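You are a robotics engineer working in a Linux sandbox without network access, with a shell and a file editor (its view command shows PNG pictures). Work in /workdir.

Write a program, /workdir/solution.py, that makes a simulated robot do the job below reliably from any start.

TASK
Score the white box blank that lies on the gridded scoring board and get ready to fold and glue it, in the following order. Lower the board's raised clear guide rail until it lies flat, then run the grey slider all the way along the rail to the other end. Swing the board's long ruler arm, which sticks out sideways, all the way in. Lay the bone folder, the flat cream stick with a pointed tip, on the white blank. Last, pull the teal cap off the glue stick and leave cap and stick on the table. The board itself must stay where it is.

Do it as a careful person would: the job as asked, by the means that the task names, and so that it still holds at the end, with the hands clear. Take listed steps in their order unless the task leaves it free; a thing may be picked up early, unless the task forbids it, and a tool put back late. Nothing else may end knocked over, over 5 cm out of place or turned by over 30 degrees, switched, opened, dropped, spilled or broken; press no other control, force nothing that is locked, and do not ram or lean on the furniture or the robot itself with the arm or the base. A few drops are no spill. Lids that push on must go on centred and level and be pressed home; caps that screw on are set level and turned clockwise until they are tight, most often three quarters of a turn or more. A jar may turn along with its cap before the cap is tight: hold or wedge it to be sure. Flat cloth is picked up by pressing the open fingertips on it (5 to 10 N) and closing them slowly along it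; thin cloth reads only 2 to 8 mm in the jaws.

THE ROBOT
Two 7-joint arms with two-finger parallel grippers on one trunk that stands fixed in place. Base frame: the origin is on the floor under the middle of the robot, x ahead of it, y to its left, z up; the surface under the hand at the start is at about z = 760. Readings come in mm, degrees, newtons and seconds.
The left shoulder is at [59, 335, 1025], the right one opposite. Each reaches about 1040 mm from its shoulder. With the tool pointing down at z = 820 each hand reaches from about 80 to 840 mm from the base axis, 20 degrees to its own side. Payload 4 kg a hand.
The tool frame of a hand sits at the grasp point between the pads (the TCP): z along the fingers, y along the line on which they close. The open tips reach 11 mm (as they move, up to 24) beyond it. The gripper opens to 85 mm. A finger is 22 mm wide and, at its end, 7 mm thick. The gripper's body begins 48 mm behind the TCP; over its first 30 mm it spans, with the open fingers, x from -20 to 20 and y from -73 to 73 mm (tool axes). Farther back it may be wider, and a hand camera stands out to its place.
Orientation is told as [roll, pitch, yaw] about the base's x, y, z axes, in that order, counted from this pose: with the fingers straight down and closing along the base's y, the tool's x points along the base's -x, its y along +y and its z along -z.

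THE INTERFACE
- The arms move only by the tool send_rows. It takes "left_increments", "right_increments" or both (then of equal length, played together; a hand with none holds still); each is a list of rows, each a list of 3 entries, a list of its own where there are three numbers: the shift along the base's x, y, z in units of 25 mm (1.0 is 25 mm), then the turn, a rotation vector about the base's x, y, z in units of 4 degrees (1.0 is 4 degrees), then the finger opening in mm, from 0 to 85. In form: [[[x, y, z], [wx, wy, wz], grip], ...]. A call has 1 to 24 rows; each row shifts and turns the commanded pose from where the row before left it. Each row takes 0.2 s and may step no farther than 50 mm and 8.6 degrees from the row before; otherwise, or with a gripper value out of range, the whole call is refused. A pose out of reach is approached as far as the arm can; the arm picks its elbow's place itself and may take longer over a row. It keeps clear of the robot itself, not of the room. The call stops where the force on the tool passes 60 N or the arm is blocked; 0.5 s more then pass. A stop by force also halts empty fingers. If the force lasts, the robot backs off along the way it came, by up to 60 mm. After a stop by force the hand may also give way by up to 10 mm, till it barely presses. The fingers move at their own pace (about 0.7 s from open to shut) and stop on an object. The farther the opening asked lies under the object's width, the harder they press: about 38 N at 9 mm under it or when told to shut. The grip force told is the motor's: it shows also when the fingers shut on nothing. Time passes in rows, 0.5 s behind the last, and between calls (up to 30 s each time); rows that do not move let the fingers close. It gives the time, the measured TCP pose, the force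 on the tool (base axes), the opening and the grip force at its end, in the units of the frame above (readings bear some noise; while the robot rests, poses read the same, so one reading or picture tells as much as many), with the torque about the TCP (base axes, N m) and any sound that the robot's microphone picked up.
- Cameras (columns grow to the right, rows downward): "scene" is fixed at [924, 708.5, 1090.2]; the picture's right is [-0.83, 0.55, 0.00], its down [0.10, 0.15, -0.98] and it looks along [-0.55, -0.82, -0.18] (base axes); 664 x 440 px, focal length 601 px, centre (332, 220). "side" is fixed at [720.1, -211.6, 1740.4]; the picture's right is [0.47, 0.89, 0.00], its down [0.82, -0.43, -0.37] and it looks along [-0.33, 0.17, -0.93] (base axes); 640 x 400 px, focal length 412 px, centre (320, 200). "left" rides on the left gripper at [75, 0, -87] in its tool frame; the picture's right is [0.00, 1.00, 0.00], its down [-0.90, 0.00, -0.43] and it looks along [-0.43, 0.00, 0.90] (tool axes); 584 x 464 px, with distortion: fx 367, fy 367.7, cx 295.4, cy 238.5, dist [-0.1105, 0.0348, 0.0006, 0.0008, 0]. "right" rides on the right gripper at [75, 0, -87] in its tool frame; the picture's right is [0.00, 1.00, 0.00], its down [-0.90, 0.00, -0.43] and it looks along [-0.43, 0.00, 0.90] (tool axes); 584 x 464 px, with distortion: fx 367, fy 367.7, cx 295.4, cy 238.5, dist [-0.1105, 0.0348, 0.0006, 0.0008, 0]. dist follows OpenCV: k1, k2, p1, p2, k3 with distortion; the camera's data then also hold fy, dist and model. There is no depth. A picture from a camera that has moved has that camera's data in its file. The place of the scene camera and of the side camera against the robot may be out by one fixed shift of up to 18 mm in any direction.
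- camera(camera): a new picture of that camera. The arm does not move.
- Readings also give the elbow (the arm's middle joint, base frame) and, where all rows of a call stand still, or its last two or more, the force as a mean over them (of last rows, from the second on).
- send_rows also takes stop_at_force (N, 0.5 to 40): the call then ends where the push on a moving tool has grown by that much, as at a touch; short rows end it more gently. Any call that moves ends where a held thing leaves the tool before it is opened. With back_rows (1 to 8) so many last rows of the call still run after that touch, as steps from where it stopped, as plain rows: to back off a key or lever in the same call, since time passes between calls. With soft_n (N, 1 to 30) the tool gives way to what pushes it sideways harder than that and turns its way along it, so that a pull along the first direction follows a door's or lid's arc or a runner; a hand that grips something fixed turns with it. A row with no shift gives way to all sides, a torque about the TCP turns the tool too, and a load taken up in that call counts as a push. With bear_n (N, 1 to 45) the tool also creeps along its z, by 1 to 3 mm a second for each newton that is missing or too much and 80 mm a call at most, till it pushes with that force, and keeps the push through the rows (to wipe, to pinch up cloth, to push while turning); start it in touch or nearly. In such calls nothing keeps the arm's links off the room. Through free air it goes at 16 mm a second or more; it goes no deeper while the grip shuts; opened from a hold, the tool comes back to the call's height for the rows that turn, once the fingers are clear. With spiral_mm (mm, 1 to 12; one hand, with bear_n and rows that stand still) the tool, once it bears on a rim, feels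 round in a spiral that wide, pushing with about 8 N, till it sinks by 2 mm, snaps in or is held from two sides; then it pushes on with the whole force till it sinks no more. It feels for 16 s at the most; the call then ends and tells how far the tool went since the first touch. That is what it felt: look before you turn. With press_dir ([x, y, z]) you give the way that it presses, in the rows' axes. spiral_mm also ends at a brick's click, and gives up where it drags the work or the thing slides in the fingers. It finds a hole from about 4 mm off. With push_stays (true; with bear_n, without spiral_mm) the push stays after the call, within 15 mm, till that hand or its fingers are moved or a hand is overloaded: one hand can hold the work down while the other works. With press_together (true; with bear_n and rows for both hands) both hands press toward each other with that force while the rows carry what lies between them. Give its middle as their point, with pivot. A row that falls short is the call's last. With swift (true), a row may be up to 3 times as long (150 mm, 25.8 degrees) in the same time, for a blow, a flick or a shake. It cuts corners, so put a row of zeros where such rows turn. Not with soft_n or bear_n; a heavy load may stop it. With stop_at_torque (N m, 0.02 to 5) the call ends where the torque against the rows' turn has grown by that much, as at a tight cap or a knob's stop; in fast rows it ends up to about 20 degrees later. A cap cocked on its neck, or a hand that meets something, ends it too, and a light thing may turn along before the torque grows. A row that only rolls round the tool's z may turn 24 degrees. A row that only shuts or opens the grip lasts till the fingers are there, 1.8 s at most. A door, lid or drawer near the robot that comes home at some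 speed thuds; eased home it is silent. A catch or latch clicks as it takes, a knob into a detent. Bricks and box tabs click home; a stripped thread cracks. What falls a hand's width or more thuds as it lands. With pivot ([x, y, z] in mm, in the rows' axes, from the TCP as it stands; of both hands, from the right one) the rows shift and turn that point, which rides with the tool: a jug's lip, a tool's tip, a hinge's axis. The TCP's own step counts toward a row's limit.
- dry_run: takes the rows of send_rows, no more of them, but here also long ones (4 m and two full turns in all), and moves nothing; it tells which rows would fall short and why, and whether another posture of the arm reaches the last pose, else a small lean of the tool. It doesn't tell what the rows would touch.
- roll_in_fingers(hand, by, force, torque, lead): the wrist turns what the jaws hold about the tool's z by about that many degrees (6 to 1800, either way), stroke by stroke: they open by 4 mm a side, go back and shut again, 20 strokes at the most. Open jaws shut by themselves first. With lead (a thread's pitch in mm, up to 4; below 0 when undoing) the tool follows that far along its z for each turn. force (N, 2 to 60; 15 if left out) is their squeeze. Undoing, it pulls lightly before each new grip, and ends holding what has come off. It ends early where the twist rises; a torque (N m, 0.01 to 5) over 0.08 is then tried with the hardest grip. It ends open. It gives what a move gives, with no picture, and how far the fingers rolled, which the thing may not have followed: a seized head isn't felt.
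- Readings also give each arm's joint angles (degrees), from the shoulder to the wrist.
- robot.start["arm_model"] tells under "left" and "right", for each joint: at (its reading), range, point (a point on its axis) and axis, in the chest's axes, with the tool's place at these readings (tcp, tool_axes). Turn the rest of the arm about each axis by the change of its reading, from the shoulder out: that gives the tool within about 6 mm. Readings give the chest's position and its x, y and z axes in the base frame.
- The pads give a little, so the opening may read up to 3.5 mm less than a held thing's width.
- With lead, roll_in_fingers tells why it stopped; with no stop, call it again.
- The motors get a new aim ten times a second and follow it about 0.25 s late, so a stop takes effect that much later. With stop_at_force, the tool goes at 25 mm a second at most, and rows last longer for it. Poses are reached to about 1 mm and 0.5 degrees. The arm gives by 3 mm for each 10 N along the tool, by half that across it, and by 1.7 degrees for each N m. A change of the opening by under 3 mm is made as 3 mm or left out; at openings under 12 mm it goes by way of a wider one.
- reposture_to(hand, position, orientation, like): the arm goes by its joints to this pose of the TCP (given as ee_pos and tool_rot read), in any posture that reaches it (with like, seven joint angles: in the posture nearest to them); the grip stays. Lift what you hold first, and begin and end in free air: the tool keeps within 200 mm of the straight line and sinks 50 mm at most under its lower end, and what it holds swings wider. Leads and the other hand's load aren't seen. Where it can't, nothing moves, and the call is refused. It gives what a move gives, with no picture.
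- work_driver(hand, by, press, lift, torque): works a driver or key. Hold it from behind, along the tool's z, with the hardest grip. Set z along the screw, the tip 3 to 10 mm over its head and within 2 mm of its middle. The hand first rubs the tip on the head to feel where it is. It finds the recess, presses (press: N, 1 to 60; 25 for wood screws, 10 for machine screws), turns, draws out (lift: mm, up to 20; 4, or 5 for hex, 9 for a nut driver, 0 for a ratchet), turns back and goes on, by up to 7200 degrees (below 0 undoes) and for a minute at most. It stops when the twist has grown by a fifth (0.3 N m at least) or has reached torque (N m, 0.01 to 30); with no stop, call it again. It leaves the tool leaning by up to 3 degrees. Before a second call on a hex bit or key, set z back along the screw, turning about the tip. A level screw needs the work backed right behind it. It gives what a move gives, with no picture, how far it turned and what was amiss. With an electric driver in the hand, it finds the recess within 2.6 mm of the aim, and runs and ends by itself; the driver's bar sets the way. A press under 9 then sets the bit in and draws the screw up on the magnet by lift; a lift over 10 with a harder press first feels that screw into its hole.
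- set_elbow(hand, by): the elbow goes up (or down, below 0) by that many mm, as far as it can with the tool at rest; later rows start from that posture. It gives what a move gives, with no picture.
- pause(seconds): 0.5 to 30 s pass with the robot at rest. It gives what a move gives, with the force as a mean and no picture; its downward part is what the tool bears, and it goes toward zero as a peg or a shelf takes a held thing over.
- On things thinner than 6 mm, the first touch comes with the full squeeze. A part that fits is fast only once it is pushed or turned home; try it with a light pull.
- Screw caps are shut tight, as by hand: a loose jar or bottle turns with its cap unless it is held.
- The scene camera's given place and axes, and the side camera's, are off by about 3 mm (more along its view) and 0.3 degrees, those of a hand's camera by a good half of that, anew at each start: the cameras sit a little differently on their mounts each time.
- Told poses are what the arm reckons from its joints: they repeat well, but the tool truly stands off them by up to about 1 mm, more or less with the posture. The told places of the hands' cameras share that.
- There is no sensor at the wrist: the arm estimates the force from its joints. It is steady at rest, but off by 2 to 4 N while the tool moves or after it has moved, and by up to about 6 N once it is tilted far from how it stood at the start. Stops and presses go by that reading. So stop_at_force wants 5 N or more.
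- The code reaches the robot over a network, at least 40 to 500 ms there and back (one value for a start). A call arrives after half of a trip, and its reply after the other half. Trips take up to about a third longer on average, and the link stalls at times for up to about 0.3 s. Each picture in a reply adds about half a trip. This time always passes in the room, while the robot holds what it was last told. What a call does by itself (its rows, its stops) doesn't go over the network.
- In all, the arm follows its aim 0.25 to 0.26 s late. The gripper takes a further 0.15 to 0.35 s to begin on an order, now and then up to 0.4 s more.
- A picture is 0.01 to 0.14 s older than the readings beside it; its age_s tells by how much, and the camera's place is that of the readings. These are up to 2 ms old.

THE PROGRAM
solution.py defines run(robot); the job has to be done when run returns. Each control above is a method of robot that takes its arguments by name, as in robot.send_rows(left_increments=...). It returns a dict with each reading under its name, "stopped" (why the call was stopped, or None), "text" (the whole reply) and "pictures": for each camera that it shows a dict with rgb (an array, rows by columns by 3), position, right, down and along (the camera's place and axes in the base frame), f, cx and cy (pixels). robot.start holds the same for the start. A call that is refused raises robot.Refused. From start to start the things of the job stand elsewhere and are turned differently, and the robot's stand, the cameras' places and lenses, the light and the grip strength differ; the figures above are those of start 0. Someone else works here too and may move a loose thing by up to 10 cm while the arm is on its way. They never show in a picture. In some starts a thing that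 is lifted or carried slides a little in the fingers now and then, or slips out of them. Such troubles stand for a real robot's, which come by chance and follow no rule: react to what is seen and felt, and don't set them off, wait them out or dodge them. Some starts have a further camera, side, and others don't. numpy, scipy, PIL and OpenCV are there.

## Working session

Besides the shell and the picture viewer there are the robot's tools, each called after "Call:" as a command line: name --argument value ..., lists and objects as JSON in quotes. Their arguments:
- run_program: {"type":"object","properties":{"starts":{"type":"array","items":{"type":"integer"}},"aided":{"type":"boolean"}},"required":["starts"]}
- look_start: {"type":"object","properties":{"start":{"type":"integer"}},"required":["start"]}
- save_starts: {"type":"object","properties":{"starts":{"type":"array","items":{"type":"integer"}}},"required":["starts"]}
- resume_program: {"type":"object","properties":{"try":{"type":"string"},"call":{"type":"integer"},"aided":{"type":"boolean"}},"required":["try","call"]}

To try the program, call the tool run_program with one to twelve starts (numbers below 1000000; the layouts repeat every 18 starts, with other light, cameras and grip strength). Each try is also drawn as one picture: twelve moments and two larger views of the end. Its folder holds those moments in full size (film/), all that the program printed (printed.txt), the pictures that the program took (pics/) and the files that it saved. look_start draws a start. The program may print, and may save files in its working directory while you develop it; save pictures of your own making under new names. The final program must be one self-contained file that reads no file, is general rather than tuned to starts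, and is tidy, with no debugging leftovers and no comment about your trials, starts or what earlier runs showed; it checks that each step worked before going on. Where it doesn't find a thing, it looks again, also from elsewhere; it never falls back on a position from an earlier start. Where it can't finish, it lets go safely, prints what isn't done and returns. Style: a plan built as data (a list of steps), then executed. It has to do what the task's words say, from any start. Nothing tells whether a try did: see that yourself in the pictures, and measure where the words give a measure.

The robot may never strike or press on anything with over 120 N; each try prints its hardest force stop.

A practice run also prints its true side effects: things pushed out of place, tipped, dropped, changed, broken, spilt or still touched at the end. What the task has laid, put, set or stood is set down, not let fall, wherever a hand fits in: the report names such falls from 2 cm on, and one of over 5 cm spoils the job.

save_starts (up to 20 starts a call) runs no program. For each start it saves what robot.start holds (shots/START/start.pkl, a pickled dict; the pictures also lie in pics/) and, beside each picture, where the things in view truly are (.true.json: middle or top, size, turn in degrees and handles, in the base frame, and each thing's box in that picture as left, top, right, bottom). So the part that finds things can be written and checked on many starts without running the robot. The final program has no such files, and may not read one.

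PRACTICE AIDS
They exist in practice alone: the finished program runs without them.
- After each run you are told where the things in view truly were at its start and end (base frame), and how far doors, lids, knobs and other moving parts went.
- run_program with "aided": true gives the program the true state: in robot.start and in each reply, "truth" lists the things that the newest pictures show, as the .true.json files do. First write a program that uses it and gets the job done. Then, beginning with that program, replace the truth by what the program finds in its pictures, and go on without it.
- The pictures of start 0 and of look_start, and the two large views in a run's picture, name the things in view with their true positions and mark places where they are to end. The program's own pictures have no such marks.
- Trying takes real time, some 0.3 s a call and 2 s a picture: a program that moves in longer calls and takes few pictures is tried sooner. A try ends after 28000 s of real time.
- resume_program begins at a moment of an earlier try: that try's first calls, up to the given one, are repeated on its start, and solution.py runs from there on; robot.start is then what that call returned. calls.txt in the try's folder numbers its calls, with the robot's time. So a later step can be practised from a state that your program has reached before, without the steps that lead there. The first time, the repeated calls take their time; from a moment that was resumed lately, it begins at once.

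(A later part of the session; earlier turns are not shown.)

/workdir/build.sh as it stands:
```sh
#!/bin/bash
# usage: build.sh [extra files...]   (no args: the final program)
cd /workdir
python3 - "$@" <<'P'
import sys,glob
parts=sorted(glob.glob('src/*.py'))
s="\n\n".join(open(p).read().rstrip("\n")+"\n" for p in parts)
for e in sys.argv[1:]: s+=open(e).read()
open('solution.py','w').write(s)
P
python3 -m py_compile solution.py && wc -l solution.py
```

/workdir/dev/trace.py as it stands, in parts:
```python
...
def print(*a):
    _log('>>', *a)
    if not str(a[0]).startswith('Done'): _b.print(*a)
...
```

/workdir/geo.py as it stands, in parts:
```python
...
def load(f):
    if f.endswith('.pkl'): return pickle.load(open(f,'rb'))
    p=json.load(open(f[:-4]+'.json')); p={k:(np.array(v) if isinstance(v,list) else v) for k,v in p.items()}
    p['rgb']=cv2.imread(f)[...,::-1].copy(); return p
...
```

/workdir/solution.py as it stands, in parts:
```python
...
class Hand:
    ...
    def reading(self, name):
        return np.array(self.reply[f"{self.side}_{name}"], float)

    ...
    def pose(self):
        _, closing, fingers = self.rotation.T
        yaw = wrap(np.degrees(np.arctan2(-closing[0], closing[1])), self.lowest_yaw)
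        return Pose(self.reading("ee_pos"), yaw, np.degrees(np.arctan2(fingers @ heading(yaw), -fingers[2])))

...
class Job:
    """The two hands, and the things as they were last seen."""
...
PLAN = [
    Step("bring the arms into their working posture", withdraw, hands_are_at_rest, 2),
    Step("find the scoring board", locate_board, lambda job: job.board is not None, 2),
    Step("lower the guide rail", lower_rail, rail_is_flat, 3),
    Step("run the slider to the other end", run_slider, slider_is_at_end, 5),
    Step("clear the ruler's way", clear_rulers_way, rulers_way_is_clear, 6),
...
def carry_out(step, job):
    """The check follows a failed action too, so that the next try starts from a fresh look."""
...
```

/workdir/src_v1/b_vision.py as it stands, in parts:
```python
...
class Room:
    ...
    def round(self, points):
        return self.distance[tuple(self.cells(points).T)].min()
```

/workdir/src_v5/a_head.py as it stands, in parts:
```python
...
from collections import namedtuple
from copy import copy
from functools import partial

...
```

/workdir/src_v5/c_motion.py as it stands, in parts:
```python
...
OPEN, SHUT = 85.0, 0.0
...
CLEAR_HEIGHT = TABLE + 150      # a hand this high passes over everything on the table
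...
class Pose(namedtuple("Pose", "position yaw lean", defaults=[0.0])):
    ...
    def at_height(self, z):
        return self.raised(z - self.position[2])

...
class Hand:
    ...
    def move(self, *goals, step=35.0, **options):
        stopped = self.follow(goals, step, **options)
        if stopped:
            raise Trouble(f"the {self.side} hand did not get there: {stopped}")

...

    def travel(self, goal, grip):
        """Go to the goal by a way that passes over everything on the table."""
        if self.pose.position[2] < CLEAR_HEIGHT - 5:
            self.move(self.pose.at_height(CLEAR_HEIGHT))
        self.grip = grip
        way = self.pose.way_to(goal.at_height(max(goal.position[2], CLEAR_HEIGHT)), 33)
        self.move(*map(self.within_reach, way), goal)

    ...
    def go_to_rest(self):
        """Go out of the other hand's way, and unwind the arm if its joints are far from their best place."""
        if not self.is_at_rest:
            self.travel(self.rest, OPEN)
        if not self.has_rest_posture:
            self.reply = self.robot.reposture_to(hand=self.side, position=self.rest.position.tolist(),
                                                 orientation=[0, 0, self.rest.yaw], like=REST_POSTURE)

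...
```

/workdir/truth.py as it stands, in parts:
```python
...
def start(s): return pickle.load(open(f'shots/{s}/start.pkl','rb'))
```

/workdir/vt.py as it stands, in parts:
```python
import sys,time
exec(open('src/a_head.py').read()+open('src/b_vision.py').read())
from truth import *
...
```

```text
truly, at the start (base frame, mm): clear guide rail middle [552.0, 115.0, 813.0], turned to 91.0 degrees (shut 0.0, open 92.0); scoring slider middle [708.0, 120.0, 823.0], slid to 0.0 (shut 0.0, open 305.0); swing-out ruler middle [404.0, -195.0, 773.0], turned to 0.0 degrees (shut 88.0, open 0.0); bone folder middle [494.0, -271.0, 763.0], turned -17.0 degrees; white box blank middle [560.0, 20.0, 779.0], its own corners [[451.0, 78.0, 779.0], [453.0, -43.0, 779.0], [669.0, -38.0, 779.0], [667.0, 82.0, 779.0]], 100% lying open; glue stick middle [485.0, 280.0, 801.0], turned -90.0 degrees; glue stick cap middle [485.0, 280.0, 839.0], turned -90.0 degrees; scoring board middle [550.0, 0.0, 774.0], turned -90.0 degrees; grid sheet middle [748.0, -49.0, 760.0], its own corners [[608.0, 167.0, 760.0], [608.0, -265.0, 760.0], [888.0, -265.0, 760.0], [888.0, 167.0, 760.0]], 100% lying open; scoring button middle [708.0, 127.0, 822.0], slid to -0.0 (shut 0.0, open 2.0); folded paper slip middle [767.0, -351.0, 769.0], its own corners [[724.0, -332.0, 762.0], [759.0, -398.0, 762.0], [761.0, -397.0, 763.0], [726.0, -331.0, 763.0]], 52% lying open; folded scrap paper middle [763.0, -362.0, 763.0], its own corners [[704.0, -339.0, 760.0], [756.0, -425.0, 760.0], [756.0, -424.0, 761.0], [705.0, -339.0, 761.0]], 51% lying open; paper offcut middle [755.0, -371.0, 760.0], its own corners [[691.0, -366.0, 760.0], [729.0, -430.0, 760.0], [819.0, -376.0, 760.0], [781.0, -312.0, 760.0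]], 100% lying open; pulpboard coaster middle [635.0, -490.0, 761.0], turned -88.0 degrees
truly, at the end (base frame, mm): clear guide rail middle [552.0, 87.0, 783.0], turned to -0.0 degrees (shut 0.0, open 92.0); scoring slider middle [403.0, 78.0, 787.0], slid to 305.0 (shut 0.0, open 305.0); swing-out ruler middle [492.0, -113.0, 773.0], turned to 88.0 degrees (shut 88.0, open 0.0); bone folder middle [561.0, 12.0, 782.0], turned 1.0 degrees; white box blank middle [560.0, 20.0, 779.0], its own corners [[451.0, 79.0, 779.0], [454.0, -42.0, 779.0], [670.0, -38.0, 779.0], [667.0, 83.0, 779.0]], 100% lying open; glue stick middle [485.0, 280.0, 801.0], turned -90.0 degrees; glue stick cap middle [541.0, 322.0, 773.0], turned -91.0 degrees; pulpboard coaster middle [635.0, -490.0, 761.0], turned -88.0 degrees; scored card base middle [710.0, 495.0, 760.0], its own corners [[600.0, 561.0, 761.0], [605.0, 421.0, 761.0], [820.0, 429.0, 761.0], [816.0, 568.0, 761.0]], 100% lying open; note card middle [632.0, -635.0, 760.0], its own corners [[597.0, -570.0, 760.0], [590.0, -697.0, 760.0], [667.0, -701.0, 760.0], [673.0, -574.0, 760.0]], 100% lying open; rubber stamp middle [722.0, -505.0, 773.0], turned -81.0 degrees; orange box blank middle [715.0, 335.0, 760.0], its own corners [[610.0, 401.0, 761.0], [604.0, 280.0, 761.0], [820.0, 269.0, 761.0], [826.0, 389.0, 761.0]], 100% lying open; rubber stamp middle [707.0, -588.0, 773.0], turned -111.0 degrees; scoring button middle [403.0, 78.0, 795.0], slid to -0.0 (shut 0.0, open 2.0); paper offcut middle [755.0, -371.0, 760.0], its own corners [[691.0, -366.0, 760.0], [729.0, -430.0, 760.0], [819.0, -376.0, 760.0], [781.0, -312.0, 760.0]], 100% lying open
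truly, parts that move: clear guide rail turns from 0 (shut) to 92 (open) degrees: 91 at the start, -0 to 91 on the way, -0 at the end; scoring slider slides from 0 (shut) to 305 (open) mm: 0 at the start, 0 to 305 on the way, 305 at the end; swing-out ruler turns from 88 (shut) to 0 (open) degrees: 0 at the start, 0 to 88 on the way, 88 at the end; scoring button slides from 0 (shut) to 2 (open) mm: -0 at the start, -0 to -0 on the way, -0 at the end; punch lever turns from 0 (shut) to 8 (open) degrees: -0 at the start, -0 to -0 on the way, -0 at the end; orange ink pad lid turns from 0 (shut) to 150 (open) degrees: -0 at the start, -0 to -0 on the way, -0 at the end; punch ram slides from 0 (shut) to 11 (open) mm: -0 at the start, -0 to -0 on the way, -0 at the end
Done: bring the arms into their working posture
Done: find the scoring board
Done: lower the guide rail
Done: run the slider to the other end
Done: clear the ruler's way
Done: swing the ruler half way in
Done: see that the ruler's way is still clear
Done: swing the ruler all the way in
Done: lay the bone folder on the blank
Done: pull the cap off the glue stick
Done: leave the cap standing on the table
Done: take the hands away
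```

View /workdir/runs/044_start5019/film.png

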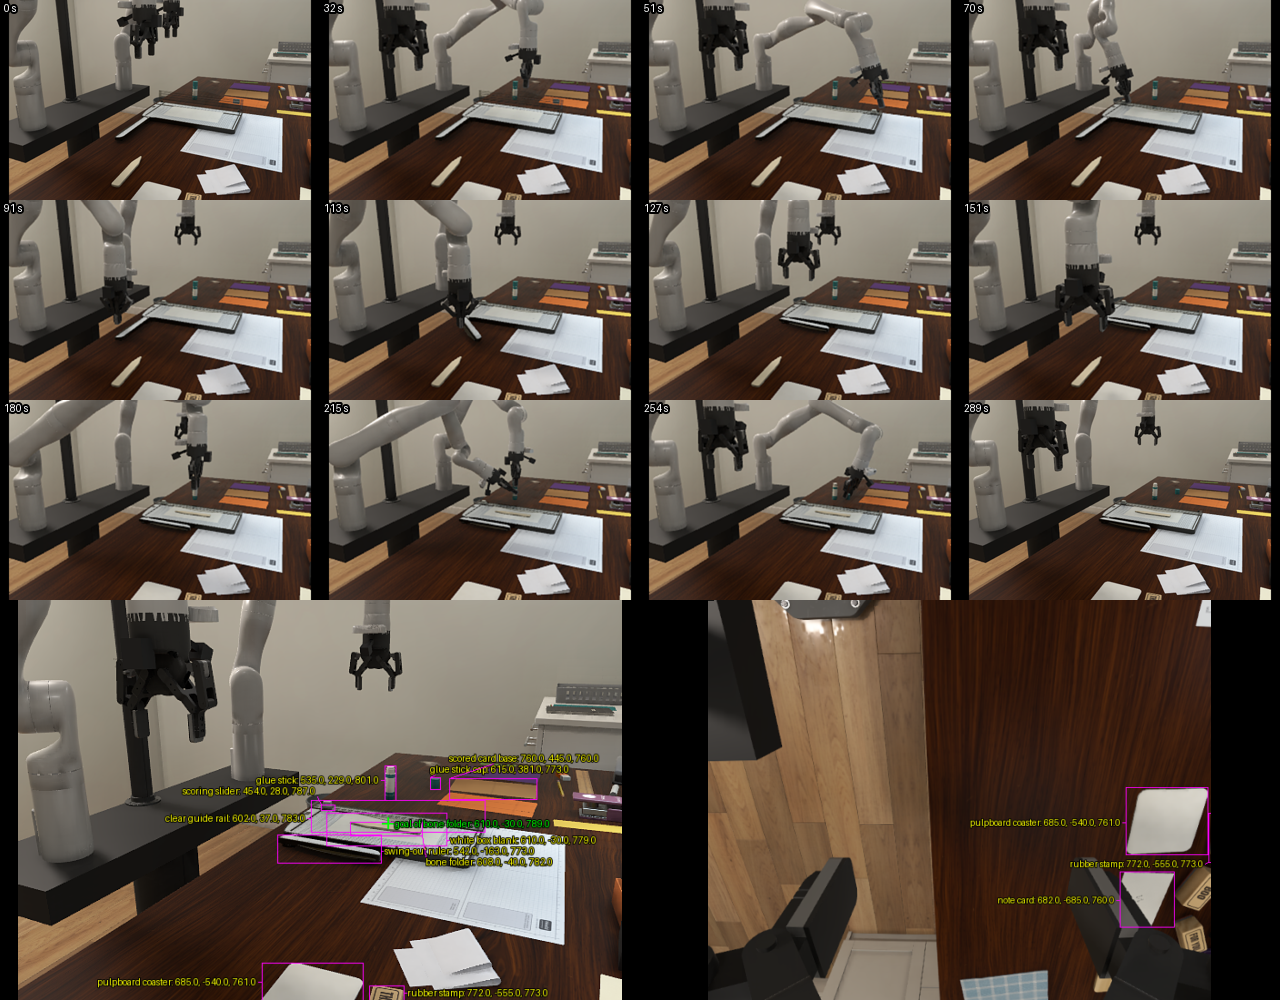

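```bash
cd /workdir && head -12 runs/044_start5018/calls.txt; cat > dev/e16.py <<'E'

def run(robot):
    job = Job(robot)
    for h in (job.left, job.right): print(h.side, h.pose.position.round(), h.reading('joint angles').round())
    print('RESULT', carry_out(PLAN[0], job))
E
ls runs/044_start5018 runs/044_start5018/film | head -30; md5sum solution.py runs/044_start5018/solution.py
```

```text
1 3.5 s send_rows
2 6.6 s send_rows
3 21.5 s reposture_to
4 25.2 s send_rows
5 25.4 s camera
6 33.9 s send_rows
7 37.4 s send_rows
8 37.6 s camera
9 46.3 s send_rows
10 51.9 s send_rows
11 53.8 s send_rows
12 56.9 s send_rows
runs/044_start5018:
calls.txt
film
film.png
pics
printed.txt
solution.py

runs/044_start5018/film:
00_0s.png
01_34s.png
02_52s.png
03_75s.png
04_86s.png
05_105s.png
06_119s.png
07_141s.png
08_163s.png
09_199s.png
10_225s.png
11_265s.png
49f9dbd83e4175ecf4fe3930f749af01  solution.py
49f9dbd83e4175ecf4fe3930f749af01  runs/044_start5018/solution.py
```

Call:
save_starts --starts '[5018]'

```text
shots/5018: start.pkl, pics/000_scene.true.json, pics/000_right.true.json, pics/000_left.true.json, pics/000_side.true.json
```

```bash
cd /workdir && cat > dev/e16.py <<'E'

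def run(robot):
    job = Job(robot); L = job.left
    job.left.reply = robot.start
    print(L.pose.position.round(), round(L.pose.yaw), L.reading('joint angles').round(), L.reading('elbow').round())
    print(robot.start['text'][:500])
E
./build.sh dev/e16.py; python3 - <<'P'
import pickle,glob,numpy as np
R=np.array([-25,11,-10,99,2,70,103])
for f in sorted(glob.glob('/workdir/shots/*/start.pkl')):
    s=pickle.load(open(f,'rb'))
    for h in('left','right'):
        j=np.array(s[h+'_joint angles'])
        if abs(j[:3]-R[:3]).max()>75 or '5018' in f: print(f.split('/')[-2],h,np.round(s[h+'_ee_pos']),j.round())
print(len(glob.glob('/workdir/shots/*/start.pkl')))
print([a['range'] for a in s['arm_model']['left']['joints']] if 'joints' in s['arm_model']['left'] else s['arm_model']['left'].keys())
P
```

```text
1413 solution.py
12 right [ 406. -216. 1105.] [-38.  26. -86.  87.  26.  91. 133.]
14 left [ 399.  229. 1127.] [-42.  25. -88.  84.  25.  94. 136.]
301 left [ 476.  263. 1032.] [138. -39.  94.  91.  39.  86. 134.]
302 left [ 395.  235. 1116.] [127. -23.  85.  90.  23.  92. 138.]
5 right [ 385. -252. 1126.] [122. -25.  78.  91.  25.  94. 136.]
5018 left [ 449.  306. 1096.] [  57.   19.   75.   87.  -19.   88. -162.]
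5018 right [ 522. -151. 1023.] [  0.  31. -36.  75.  18.  80. 144.]
6 right [ 401. -226. 1097.] [-41.  28. -89.  89.  28.  90. 132.]
39
dict_keys(['at', 'range', 'point', 'axis', 'slides', 'tcp', 'tool_axes'])
```

Call:
resume_program --try "044_start5018" --call 2

```text
start 5018: the program ran to its end; ended at 7 s after 0 calls; force stops 0; side effects: none; picture: runs/046_start5018/film.png
truly, at the start (base frame, mm): clear guide rail middle [552.0, 165.0, 813.0], turned to 91.0 degrees (shut 0.0, open 92.0); scoring slider middle [708.0, 170.0, 823.0], slid to 0.0 (shut 0.0, open 305.0); swing-out ruler middle [404.0, -145.0, 773.0], turned to 0.0 degrees (shut 88.0, open 0.0); bone folder middle [537.0, -314.0, 763.0], turned 112.0 degrees; white box blank middle [560.0, 70.0, 779.0], its own corners [[451.0, 128.0, 779.0], [453.0, 7.0, 779.0], [669.0, 12.0, 779.0], [667.0, 132.0, 779.0]], 100% lying open; glue stick middle [485.0, 330.0, 801.0], turned -90.0 degrees; glue stick cap middle [485.0, 330.0, 839.0], turned -90.0 degrees; scoring board middle [550.0, 50.0, 774.0], turned -90.0 degrees; grid sheet middle [748.0, 1.0, 760.0], its own corners [[608.0, 217.0, 760.0], [608.0, -215.0, 760.0], [888.0, -215.0, 760.0], [888.0, 217.0, 760.0]], 100% lying open; folded paper slip middle [767.0, -301.0, 769.0], its own corners [[724.0, -282.0, 762.0], [759.0, -348.0, 762.0], [761.0, -347.0, 763.0], [726.0, -281.0, 763.0]], 52% lying open; folded scrap paper middle [763.0, -312.0, 763.0], its own corners [[704.0, -289.0, 760.0], [756.0, -375.0, 760.0], [756.0, -374.0, 761.0], [705.0, -289.0, 761.0]], 51% lying open; paper offcut middle [755.0, -321.0, 760.0], its own corners [[691.0, -316.0, 760.0], [729.0, -380.0, 760.0], [819.0, -326.0,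 760.0], [781.0, -262.0, 760.0]], 100% lying open; scoring button middle [708.0, 177.0, 822.0], slid to -0.0 (shut 0.0, open 2.0); pulpboard coaster middle [635.0, -440.0, 761.0], turned -88.0 degrees; orange box blank middle [715.0, 385.0, 760.0], its own corners [[610.0, 451.0, 761.0], [604.0, 330.0, 761.0], [820.0, 319.0, 761.0], [826.0, 439.0, 761.0]], 100% lying open; rubber stamp middle [722.0, -455.0, 773.0], turned -81.0 degrees
truly, at the end (base frame, mm): clear guide rail middle [552.0, 165.0, 813.0], turned to 91.0 degrees (shut 0.0, open 92.0); scoring slider middle [708.0, 170.0, 823.0], slid to 0.0 (shut 0.0, open 305.0); swing-out ruler middle [404.0, -145.0, 773.0], turned to 0.0 degrees (shut 88.0, open 0.0); bone folder middle [537.0, -314.0, 763.0], turned 112.0 degrees; white box blank middle [560.0, 70.0, 779.0], its own corners [[451.0, 128.0, 779.0], [453.0, 7.0, 779.0], [669.0, 12.0, 779.0], [667.0, 132.0, 779.0]], 100% lying open; glue stick middle [485.0, 330.0, 801.0], turned -90.0 degrees; glue stick cap middle [485.0, 330.0, 839.0], turned -90.0 degrees; pulpboard coaster middle [635.0, -440.0, 761.0], turned -88.0 degrees; note card middle [632.0, -585.0, 760.0], its own corners [[597.0, -520.0, 760.0], [590.0, -647.0, 760.0], [667.0, -651.0, 760.0], [673.0, -524.0, 760.0]], 100% lying open; rubber stamp middle [722.0, -455.0, 773.0], turned -81.0 degrees; rubber stamp middle [707.0, -538.0, 773.0], turned -111.0 degrees; orange box blank middle [715.0, 385.0, 760.0], its own corners [[610.0, 451.0, 761.0], [604.0, 330.0, 761.0], [820.0, 319.0, 761.0], [826.0, 439.0, 761.0]], 100% lying open; scored card base middle [710.0, 545.0, 760.0], its own corners [[600.0, 611.0, 761.0], [605.0, 471.0, 761.0], [820.0, 479.0, 761.0], [816.0, 618.0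, 761.0]], 100% lying open; scoring button middle [708.0, 177.0, 822.0], slid to -0.0 (shut 0.0, open 2.0); paper offcut middle [755.0, -321.0, 760.0], its own corners [[691.0, -316.0, 760.0], [729.0, -380.0, 760.0], [819.0, -326.0, 760.0], [781.0, -262.0, 760.0]], 100% lying open; rubber stamp middle [728.0, -635.0, 773.0], turned -62.0 degrees
truly, parts that move: clear guide rail turns from 0 (shut) to 92 (open) degrees: 91 at the start, 91 to 91 on the way, 91 at the end; scoring slider slides from 0 (shut) to 305 (open) mm: 0 at the start, 0 to 0 on the way, 0 at the end; swing-out ruler turns from 88 (shut) to 0 (open) degrees: 0 at the start, 0 to 0 on the way, 0 at the end; scoring button slides from 0 (shut) to 2 (open) mm: -0 at the start, -0 to -0 on the way, -0 at the end
[ 422.  418. 1027.] 80 [  32.   65.  127.  100.  -55.  118. -175.] [ 394.  138. 1196.]
time_s: 6.6
left_ee_pos: [421.6, 418.0, 1027.2]
left_tool_rot: [0.0, 0.0, 80.1]
left_wrist_force: [-0.1, -0.6, 0.6]
left_ft_torque: [0.07, -0.06, 0.19]
left_opening: 85.2
left_finger_force: 0.0
left_joint angles: [32.2, 65.3, 126.9, 100.2, -55.1, 117.6, -175.0]
left_elbow: [393.9, 138.1, 1196.2]
left hand out of reach, approached as far as the arm can: row 12 (row 12: joint 6, 7 at its end (1 is at the shoulder); short by 4.0 mm and 3.0 degrees)
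right_ee_pos: [419.1, -429.0, 1019.7]
right_tool_r
```

```bash
cd /workdir && python3 - <<'P'
p='src/c_motion.py'; s=open(p).read()
s=s.replace('''    def travel(self, goal, grip):
        """Go to the goal by a way that passes over everything on the table."""
        if self.pose.position[2] < CLEAR_HEIGHT - 5:
            self.move(self.pose.at_height(CLEAR_HEIGHT))
        self.grip = grip
''','''    def rise_clear(self):
        if self.pose.position[2] < CLEAR_HEIGHT - 5:
            self.move(self.pose.at_height(CLEAR_HEIGHT))

    def travel(self, goal, grip):
        """Go to the goal by a way that passes over everything on the table."""
        self.rise_clear()
        self.grip = grip
''')
s=s.replace('''        if not self.is_at_rest:
            self.travel(self.rest, OPEN)
        if not self.has_rest_posture:
''','''        self.rise_clear()
        if not self.is_at_rest:
            with suppress(Trouble):     # a wound-up arm ends short, and goes the rest of the way by its joints
                self.travel(self.rest, OPEN)
        if not (self.is_at_rest and self.has_rest_posture):
''')
open(p,'w').write(s)
p='src/a_head.py'; s=open(p).read()
s=s.replace('from copy import copy\n','from contextlib import suppress\nfrom copy import copy\n')
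open(p,'w').write(s)
P
./build.sh
```

```text
1413 solution.py
```

Call:
save_starts --starts '[7000,7001,7002,7003,7004,7005,7006,7007,7008,7009,7010,7011,7012,7013,7014,7015,7016,7017,7018,7019]'

```text
shots/7000: start.pkl, pics/000_scene.true.json, pics/000_right.true.json, pics/000_left.true.json, pics/000_side.true.json
shots/7001: start.pkl, pics/000_scene.true.json, pics/000_right.true.json, pics/000_left.true.json, pics/000_side.true.json
shots/7002: start.pkl, pics/000_scene.true.json, pics/000_right.true.json, pics/000_left.true.json, pics/000_side.true.json
shots/7003: start.pkl, pics/000_scene.true.json, pics/000_right.true.json, pics/000_left.true.json, pics/000_side.true.json
shots/7004: start.pkl, pics/000_scene.true.json, pics/000_right.true.json, pics/000_left.true.json, pics/000_side.true.json
shots/7005: start.pkl, pics/000_scene.true.json, pics/000_right.true.json, pics/000_left.true.json, pics/000_side.true.json
shots/7006: start.pkl, pics/000_scene.true.json, pics/000_right.true.json, pics/000_left.true.json, pics/000_side.true.json
shots/7007: start.pkl, pics/000_scene.true.json, pics/000_right.true.json, pics/000_left.true.json, pics/000_side.true.json
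shots/7008: start.pkl, pics/000_scene.true.json, pics/000_right.true.json, pics/000_left.true.json, pics/000_side.true.json
shots/7009: start.pkl, pics/000_scene.true.json, pics/000_right.true.json, pics/000_left.true.json, pics/000_side.true.json
shots/7010: start.pkl, pics/000_scene.true.json, pics/000_right.true.json, pics/000_left.true.json, pics/000_side.true.json
shots/7011: start.pkl, pics/000_scene.true.json, pics/000_right.true.json, pics/000_left.true.json, pics/000_side.true.json
shots/7012: start.pkl, pics/000_scene.true.json, pics/000_right.true.json, pics/000_left.true.json, pics/000_side.true.json
shots/7013: start.pkl, pics/000_scene.true.json, pics/000_right.true.json, pics/000_left.true.json, pics/000_side.true.json
shots/7014: start.pkl, pics/000_scene.true.json, pics/000_right.true.json, pics/000_left.true.json, pics/000_side.true.json
shots/7015: start.pkl, pics/000_scene.true.json, pics/000_right.true.json, pics/000_left.true.json, pics/000_side.true.json
shots/7016: start.pkl, pics/000_scene.true.json, pics/000_right.true.json, pics/000_left.true.json, pics/000_side.true.json
shots/7017: start.pkl, pics/000_scene.true.json, pics/000_right.true.json, pics/000_left.true.json, pics/000_side.true.json
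shots/7018: start.pkl, pics/000_scene.true.json, pics/000_right.true.json, pics/000_left.true.json, pics/000_side.true.json
shots/7019: start.pkl, pics/000_scene.true.json, pics/000_right.true.json, pics/000_left.true.json, pics/000_side.true.json
```

Call:
save_starts --starts '[7020,7021,7022,7023,7024,7025,7026,7027,7028,7029,7030,7031,7032,7033,7034,7035,7036,7037,7038,7039]'

```text
shots/7020: start.pkl, pics/000_scene.true.json, pics/000_right.true.json, pics/000_left.true.json, pics/000_side.true.json
shots/7021: start.pkl, pics/000_scene.true.json, pics/000_right.true.json, pics/000_left.true.json, pics/000_side.true.json
shots/7022: start.pkl, pics/000_scene.true.json, pics/000_right.true.json, pics/000_left.true.json, pics/000_side.true.json
shots/7023: start.pkl, pics/000_scene.true.json, pics/000_right.true.json, pics/000_left.true.json, pics/000_side.true.json
shots/7024: start.pkl, pics/000_scene.true.json, pics/000_right.true.json, pics/000_left.true.json, pics/000_side.true.json
shots/7025: start.pkl, pics/000_scene.true.json, pics/000_right.true.json, pics/000_left.true.json, pics/000_side.true.json
shots/7026: start.pkl, pics/000_scene.true.json, pics/000_right.true.json, pics/000_left.true.json, pics/000_side.true.json
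shots/7027: start.pkl, pics/000_scene.true.json, pics/000_right.true.json, pics/000_left.true.json, pics/000_side.true.json
shots/7028: start.pkl, pics/000_scene.true.json, pics/000_right.true.json, pics/000_left.true.json, pics/000_side.true.json
shots/7029: start.pkl, pics/000_scene.true.json, pics/000_right.true.json, pics/000_left.true.json, pics/000_side.true.json
shots/7030: start.pkl, pics/000_scene.true.json, pics/000_right.true.json, pics/000_left.true.json, pics/000_side.true.json
shots/7031: start.pkl, pics/000_scene.true.json, pics/000_right.true.json, pics/000_left.true.json, pics/000_side.true.json
shots/7032: start.pkl, pics/000_scene.true.json, pics/000_right.true.json, pics/000_left.true.json, pics/000_side.true.json
shots/7033: start.pkl, pics/000_scene.true.json, pics/000_right.true.json, pics/000_left.true.json, pics/000_side.true.json
shots/7034: start.pkl, pics/000_scene.true.json, pics/000_right.true.json, pics/000_left.true.json, pics/000_side.true.json
shots/7035: start.pkl, pics/000_scene.true.json, pics/000_right.true.json, pics/000_left.true.json, pics/000_side.true.json
shots/7036: start.pkl, pics/000_scene.true.json, pics/000_right.true.json, pics/000_left.true.json, pics/000_side.true.json
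shots/7037: start.pkl, pics/000_scene.true.json, pics/000_right.true.json, pics/000_left.true.json, pics/000_side.true.json
shots/7038: start.pkl, pics/000_scene.true.json, pics/000_right.true.json, pics/000_left.true.json, pics/000_side.true.json
shots/7039: start.pkl, pics/000_scene.true.json, pics/000_right.true.json, pics/000_left.true.json, pics/000_side.true.json
```

Call:
save_starts --starts '[7040,7041,7042,7043,7044,7045,7046,7047,7048,7049,7050,7051,7052,7053,7054,7055,7056,7057,7058,7059]'

```text
shots/7040: start.pkl, pics/000_scene.true.json, pics/000_right.true.json, pics/000_left.true.json, pics/000_side.true.json
shots/7041: start.pkl, pics/000_scene.true.json, pics/000_right.true.json, pics/000_left.true.json, pics/000_side.true.json
shots/7042: start.pkl, pics/000_scene.true.json, pics/000_right.true.json, pics/000_left.true.json, pics/000_side.true.json
shots/7043: start.pkl, pics/000_scene.true.json, pics/000_right.true.json, pics/000_left.true.json, pics/000_side.true.json
shots/7044: start.pkl, pics/000_scene.true.json, pics/000_right.true.json, pics/000_left.true.json, pics/000_side.true.json
shots/7045: start.pkl, pics/000_scene.true.json, pics/000_right.true.json, pics/000_left.true.json, pics/000_side.true.json
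shots/7046: start.pkl, pics/000_scene.true.json, pics/000_right.true.json, pics/000_left.true.json, pics/000_side.true.json
shots/7047: start.pkl, pics/000_scene.true.json, pics/000_right.true.json, pics/000_left.true.json, pics/000_side.true.json
shots/7048: start.pkl, pics/000_scene.true.json, pics/000_right.true.json, pics/000_left.true.json, pics/000_side.true.json
shots/7049: start.pkl, pics/000_scene.true.json, pics/000_right.true.json, pics/000_left.true.json, pics/000_side.true.json
shots/7050: start.pkl, pics/000_scene.true.json, pics/000_right.true.json, pics/000_left.true.json, pics/000_side.true.json
shots/7051: start.pkl, pics/000_scene.true.json, pics/000_right.true.json, pics/000_left.true.json, pics/000_side.true.json
shots/7052: start.pkl, pics/000_scene.true.json, pics/000_right.true.json, pics/000_left.true.json, pics/000_side.true.json
shots/7053: start.pkl, pics/000_scene.true.json, pics/000_right.true.json, pics/000_left.true.json, pics/000_side.true.json
shots/7054: start.pkl, pics/000_scene.true.json, pics/000_right.true.json, pics/000_left.true.json, pics/000_side.true.json
shots/7055: start.pkl, pics/000_scene.true.json, pics/000_right.true.json, pics/000_left.true.json, pics/000_side.true.json
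shots/7056: start.pkl, pics/000_scene.true.json, pics/000_right.true.json, pics/000_left.true.json, pics/000_side.true.json
shots/7057: start.pkl, pics/000_scene.true.json, pics/000_right.true.json, pics/000_left.true.json, pics/000_side.true.json
shots/7058: start.pkl, pics/000_scene.true.json, pics/000_right.true.json, pics/000_left.true.json, pics/000_side.true.json
shots/7059: start.pkl, pics/000_scene.true.json, pics/000_right.true.json, pics/000_left.true.json, pics/000_side.true.json
```

Call:
save_starts --starts '[7060,7061,7062,7063,7064,7065,7066,7067,7068,7069,7070,7071,7072,7073,7074,7075,7076,7077,7078,7079]'

```text
shots/7060: start.pkl, pics/000_scene.true.json, pics/000_right.true.json, pics/000_left.true.json, pics/000_side.true.json
shots/7061: start.pkl, pics/000_scene.true.json, pics/000_right.true.json, pics/000_left.true.json, pics/000_side.true.json
shots/7062: start.pkl, pics/000_scene.true.json, pics/000_right.true.json, pics/000_left.true.json, pics/000_side.true.json
shots/7063: start.pkl, pics/000_scene.true.json, pics/000_right.true.json, pics/000_left.true.json, pics/000_side.true.json
shots/7064: start.pkl, pics/000_scene.true.json, pics/000_right.true.json, pics/000_left.true.json, pics/000_side.true.json
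shots/7065: start.pkl, pics/000_scene.true.json, pics/000_right.true.json, pics/000_left.true.json, pics/000_side.true.json
shots/7066: start.pkl, pics/000_scene.true.json, pics/000_right.true.json, pics/000_left.true.json, pics/000_side.true.json
shots/7067: start.pkl, pics/000_scene.true.json, pics/000_right.true.json, pics/000_left.true.json, pics/000_side.true.json
shots/7068: start.pkl, pics/000_scene.true.json, pics/000_right.true.json, pics/000_left.true.json, pics/000_side.true.json
shots/7069: start.pkl, pics/000_scene.true.json, pics/000_right.true.json, pics/000_left.true.json, pics/000_side.true.json
shots/7070: start.pkl, pics/000_scene.true.json, pics/000_right.true.json, pics/000_left.true.json, pics/000_side.true.json
shots/7071: start.pkl, pics/000_scene.true.json, pics/000_right.true.json, pics/000_left.true.json, pics/000_side.true.json
shots/7072: start.pkl, pics/000_scene.true.json, pics/000_right.true.json, pics/000_left.true.json, pics/000_side.true.json
shots/7073: start.pkl, pics/000_scene.true.json, pics/000_right.true.json, pics/000_left.true.json, pics/000_side.true.json
shots/7074: start.pkl, pics/000_scene.true.json, pics/000_right.true.json, pics/000_left.true.json, pics/000_side.true.json
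shots/7075: start.pkl, pics/000_scene.true.json, pics/000_right.true.json, pics/000_left.true.json, pics/000_side.true.json
shots/7076: start.pkl, pics/000_scene.true.json, pics/000_right.true.json, pics/000_left.true.json, pics/000_side.true.json
shots/7077: start.pkl, pics/000_scene.true.json, pics/000_right.true.json, pics/000_left.true.json, pics/000_side.true.json
shots/7078: start.pkl, pics/000_scene.true.json, pics/000_right.true.json, pics/000_left.true.json, pics/000_side.true.json
shots/7079: start.pkl, pics/000_scene.true.json, pics/000_right.true.json, pics/000_left.true.json, pics/000_side.true.json
```

```bash
cd /workdir && python3 - <<'P'
import pickle,glob,numpy as np
R=np.array([-25,11,-10,99,2,70,103])
for f in sorted(glob.glob('/workdir/shots/70??/start.pkl')):
    s=pickle.load(open(f,'rb'))
    for h in('left','right'):
        j=np.array(s[h+'_joint angles'])
        if j[2]>0 or j[2]<-100 or j[6]<100 or j[6]>160 or j[1]<0: print(f.split('/')[-2],h,np.round(s[h+'_ee_pos']).astype(int),j.round().astype(int))
P
```

```text
7016 left [ 397  232 1118] [133 -34  75  90  33  99 124]
7024 left [ 476  262 1071] [ -7  17 -23  83   6  81 165]
7038 left [ 487  241 1069] [ -5  19 -24  81   8  82 161]
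7042 left [ 489  239 1049] [ -6  20 -25  84   8  78 160]
7048 left [ 478  259 1029] [140 -46  85  91  46  93 126]
7070 left [ 394  237 1123] [132 -33  75  89  32  99 126]
```

```bash
cd /workdir && ./build.sh && awk 'length>120' solution.py | wc -l && rm -rf src_v6 && cp -r src src_v6 && md5sum solution.py && diff final_v5.py.txt solution.py
```

```text
1413 solution.py
0
6553c8602d3682ae6a2d353ec567a780  solution.py
7a8
> from contextlib import suppress
712,713c713
<     def travel(self, goal, grip):
<         """Go to the goal by a way that passes over everything on the table."""
---
>     def rise_clear(self):
715a716,719
> 
>     def travel(self, goal, grip):
>         """Go to the goal by a way that passes over everything on the table."""
>         self.rise_clear()
729a734
>         self.rise_clear()
731,732c736,738
<             self.travel(self.rest, OPEN)
<         if not self.has_rest_posture:
---
>             with suppress(Trouble):     # a wound-up arm ends short, and goes the rest of the way by its joints
>                 self.travel(self.rest, OPEN)
>         if not (self.is_at_rest and self.has_rest_posture):
```

Call:
run_program --starts '[5018]'

```text
start 5018: the program ran to its end; ended at 279 s after 125 calls; force stops 0; side effects: none; picture: runs/051_start5018/film.png
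truly, at the start (base frame, mm): clear guide rail middle [552.0, 165.0, 813.0], turned to 91.0 degrees (shut 0.0, open 92.0); scoring slider middle [708.0, 170.0, 823.0], slid to 0.0 (shut 0.0, open 305.0); swing-out ruler middle [404.0, -145.0, 773.0], turned to 0.0 degrees (shut 88.0, open 0.0); bone folder middle [537.0, -314.0, 763.0], turned 112.0 degrees; white box blank middle [560.0, 70.0, 779.0], its own corners [[451.0, 128.0, 779.0], [453.0, 7.0, 779.0], [669.0, 12.0, 779.0], [667.0, 132.0, 779.0]], 100% lying open; glue stick middle [485.0, 330.0, 801.0], turned -90.0 degrees; glue stick cap middle [485.0, 330.0, 839.0], turned -90.0 degrees; scoring board middle [550.0, 50.0, 774.0], turned -90.0 degrees; grid sheet middle [748.0, 1.0, 760.0], its own corners [[608.0, 217.0, 760.0], [608.0, -215.0, 760.0], [888.0, -215.0, 760.0], [888.0, 217.0, 760.0]], 100% lying open; folded paper slip middle [767.0, -301.0, 769.0], its own corners [[724.0, -282.0, 762.0], [759.0, -348.0, 762.0], [761.0, -347.0, 763.0], [726.0, -281.0, 763.0]], 52% lying open; folded scrap paper middle [763.0, -312.0, 763.0], its own corners [[704.0, -289.0, 760.0], [756.0, -375.0, 760.0], [756.0, -374.0, 761.0], [705.0, -289.0, 761.0]], 51% lying open; paper offcut middle [755.0, -321.0, 760.0], its own corners [[691.0, -316.0, 760.0], [729.0, -380.0, 760.0], [819.0, -326.0, 760.0], [781.0, -262.0, 760.0]], 100% lying open; scoring button middle [708.0, 177.0, 822.0], slid to -0.0 (shut 0.0, open 2.0); pulpboard coaster middle [635.0, -440.0, 761.0], turned -88.0 degrees; orange box blank middle [715.0, 385.0, 760.0], its own corners [[610.0, 451.0, 761.0], [604.0, 330.0, 761.0], [820.0, 319.0, 761.0], [826.0, 439.0, 761.0]], 100% lying open; rubber stamp middle [722.0, -455.0, 773.0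], turned -81.0 degrees
truly, at the end (base frame, mm): clear guide rail middle [552.0, 137.0, 783.0], turned to -0.0 degrees (shut 0.0, open 92.0); scoring slider middle [403.0, 128.0, 787.0], slid to 305.0 (shut 0.0, open 305.0); swing-out ruler middle [492.0, -63.0, 773.0], turned to 88.0 degrees (shut 88.0, open 0.0); bone folder middle [557.0, 63.0, 782.0], turned -179.0 degrees; white box blank middle [560.0, 69.0, 779.0], its own corners [[451.0, 127.0, 779.0], [453.0, 6.0, 779.0], [669.0, 11.0, 779.0], [667.0, 132.0, 779.0]], 100% lying open; glue stick middle [485.0, 331.0, 801.0], turned -90.0 degrees; glue stick cap middle [542.0, 376.0, 773.0], turned -90.0 degrees; pulpboard coaster middle [635.0, -440.0, 761.0], turned -88.0 degrees; note card middle [632.0, -585.0, 760.0], its own corners [[597.0, -520.0, 760.0], [590.0, -647.0, 760.0], [667.0, -651.0, 760.0], [673.0, -524.0, 760.0]], 100% lying open; scoring button middle [403.0, 128.0, 795.0], slid to -0.0 (shut 0.0, open 2.0); rubber stamp middle [722.0, -455.0, 773.0], turned -81.0 degrees; rubber stamp middle [707.0, -538.0, 773.0], turned -111.0 degrees; orange box blank middle [715.0, 385.0, 760.0], its own corners [[610.0, 451.0, 761.0], [604.0, 330.0, 761.0], [820.0, 319.0, 761.0], [826.0, 439.0, 761.0]], 100% lying open; scored card base middle [710.0, 545.0, 760.0], its own corners [[600.0, 611.0, 761.0], [605.0, 471.0, 761.0], [820.0, 479.0, 761.0], [816.0, 618.0, 761.0]], 100% lying open; paper offcut middle [755.0, -321.0, 760.0], its own corners [[691.0, -316.0, 760.0], [729.0, -380.0, 760.0], [819.0, -326.0, 760.0], [781.0, -262.0, 760.0]], 100% lying open; rubber stamp middle [728.0, -635.0, 773.0], turned -62.0 degrees
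truly, parts that move: clear guide rail turns from 0 (shut) to 92 (open) degrees: 91 at the start, -0 to 91 on the way, -0 at the end; scoring slider slides from 0 (shut) to 305 (open) mm: 0 at the start, 0 to 305 on the way, 305 at the end; swing-out ruler turns from 88 (shut) to 0 (open) degrees: 0 at the start, 0 to 88 on the way, 88 at the end; scoring button slides from 0 (shut) to 2 (open) mm: -0 at the start, -0 to -0 on the way, -0 at the end; punch lever turns from 0 (shut) to 8 (open) degrees: -0 at the start, -0 to -0 on the way, -0 at the end; orange ink pad lid turns from 0 (shut) to 150 (open) degrees: -0 at the start, -0 to -0 on the way, -0 at the end; punch ram slides from 0 (shut) to 11 (open) mm: -0 at the start, -0 to -0 on the way, -0 at the end
Done: bring the arms into their working posture
Done: find the scoring board
Done: lower the guide rail
Done: run the slider to the other end
Done: clear the ruler's way
Done: swing the ruler half way in
Done: see that the ruler's way is still clear
Done: swing the ruler all the way in
Done: lay the bone folder on the blank
Done: pull the cap off the glue stick
Done: leave the cap standing on the table
Done: take the hands away
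```

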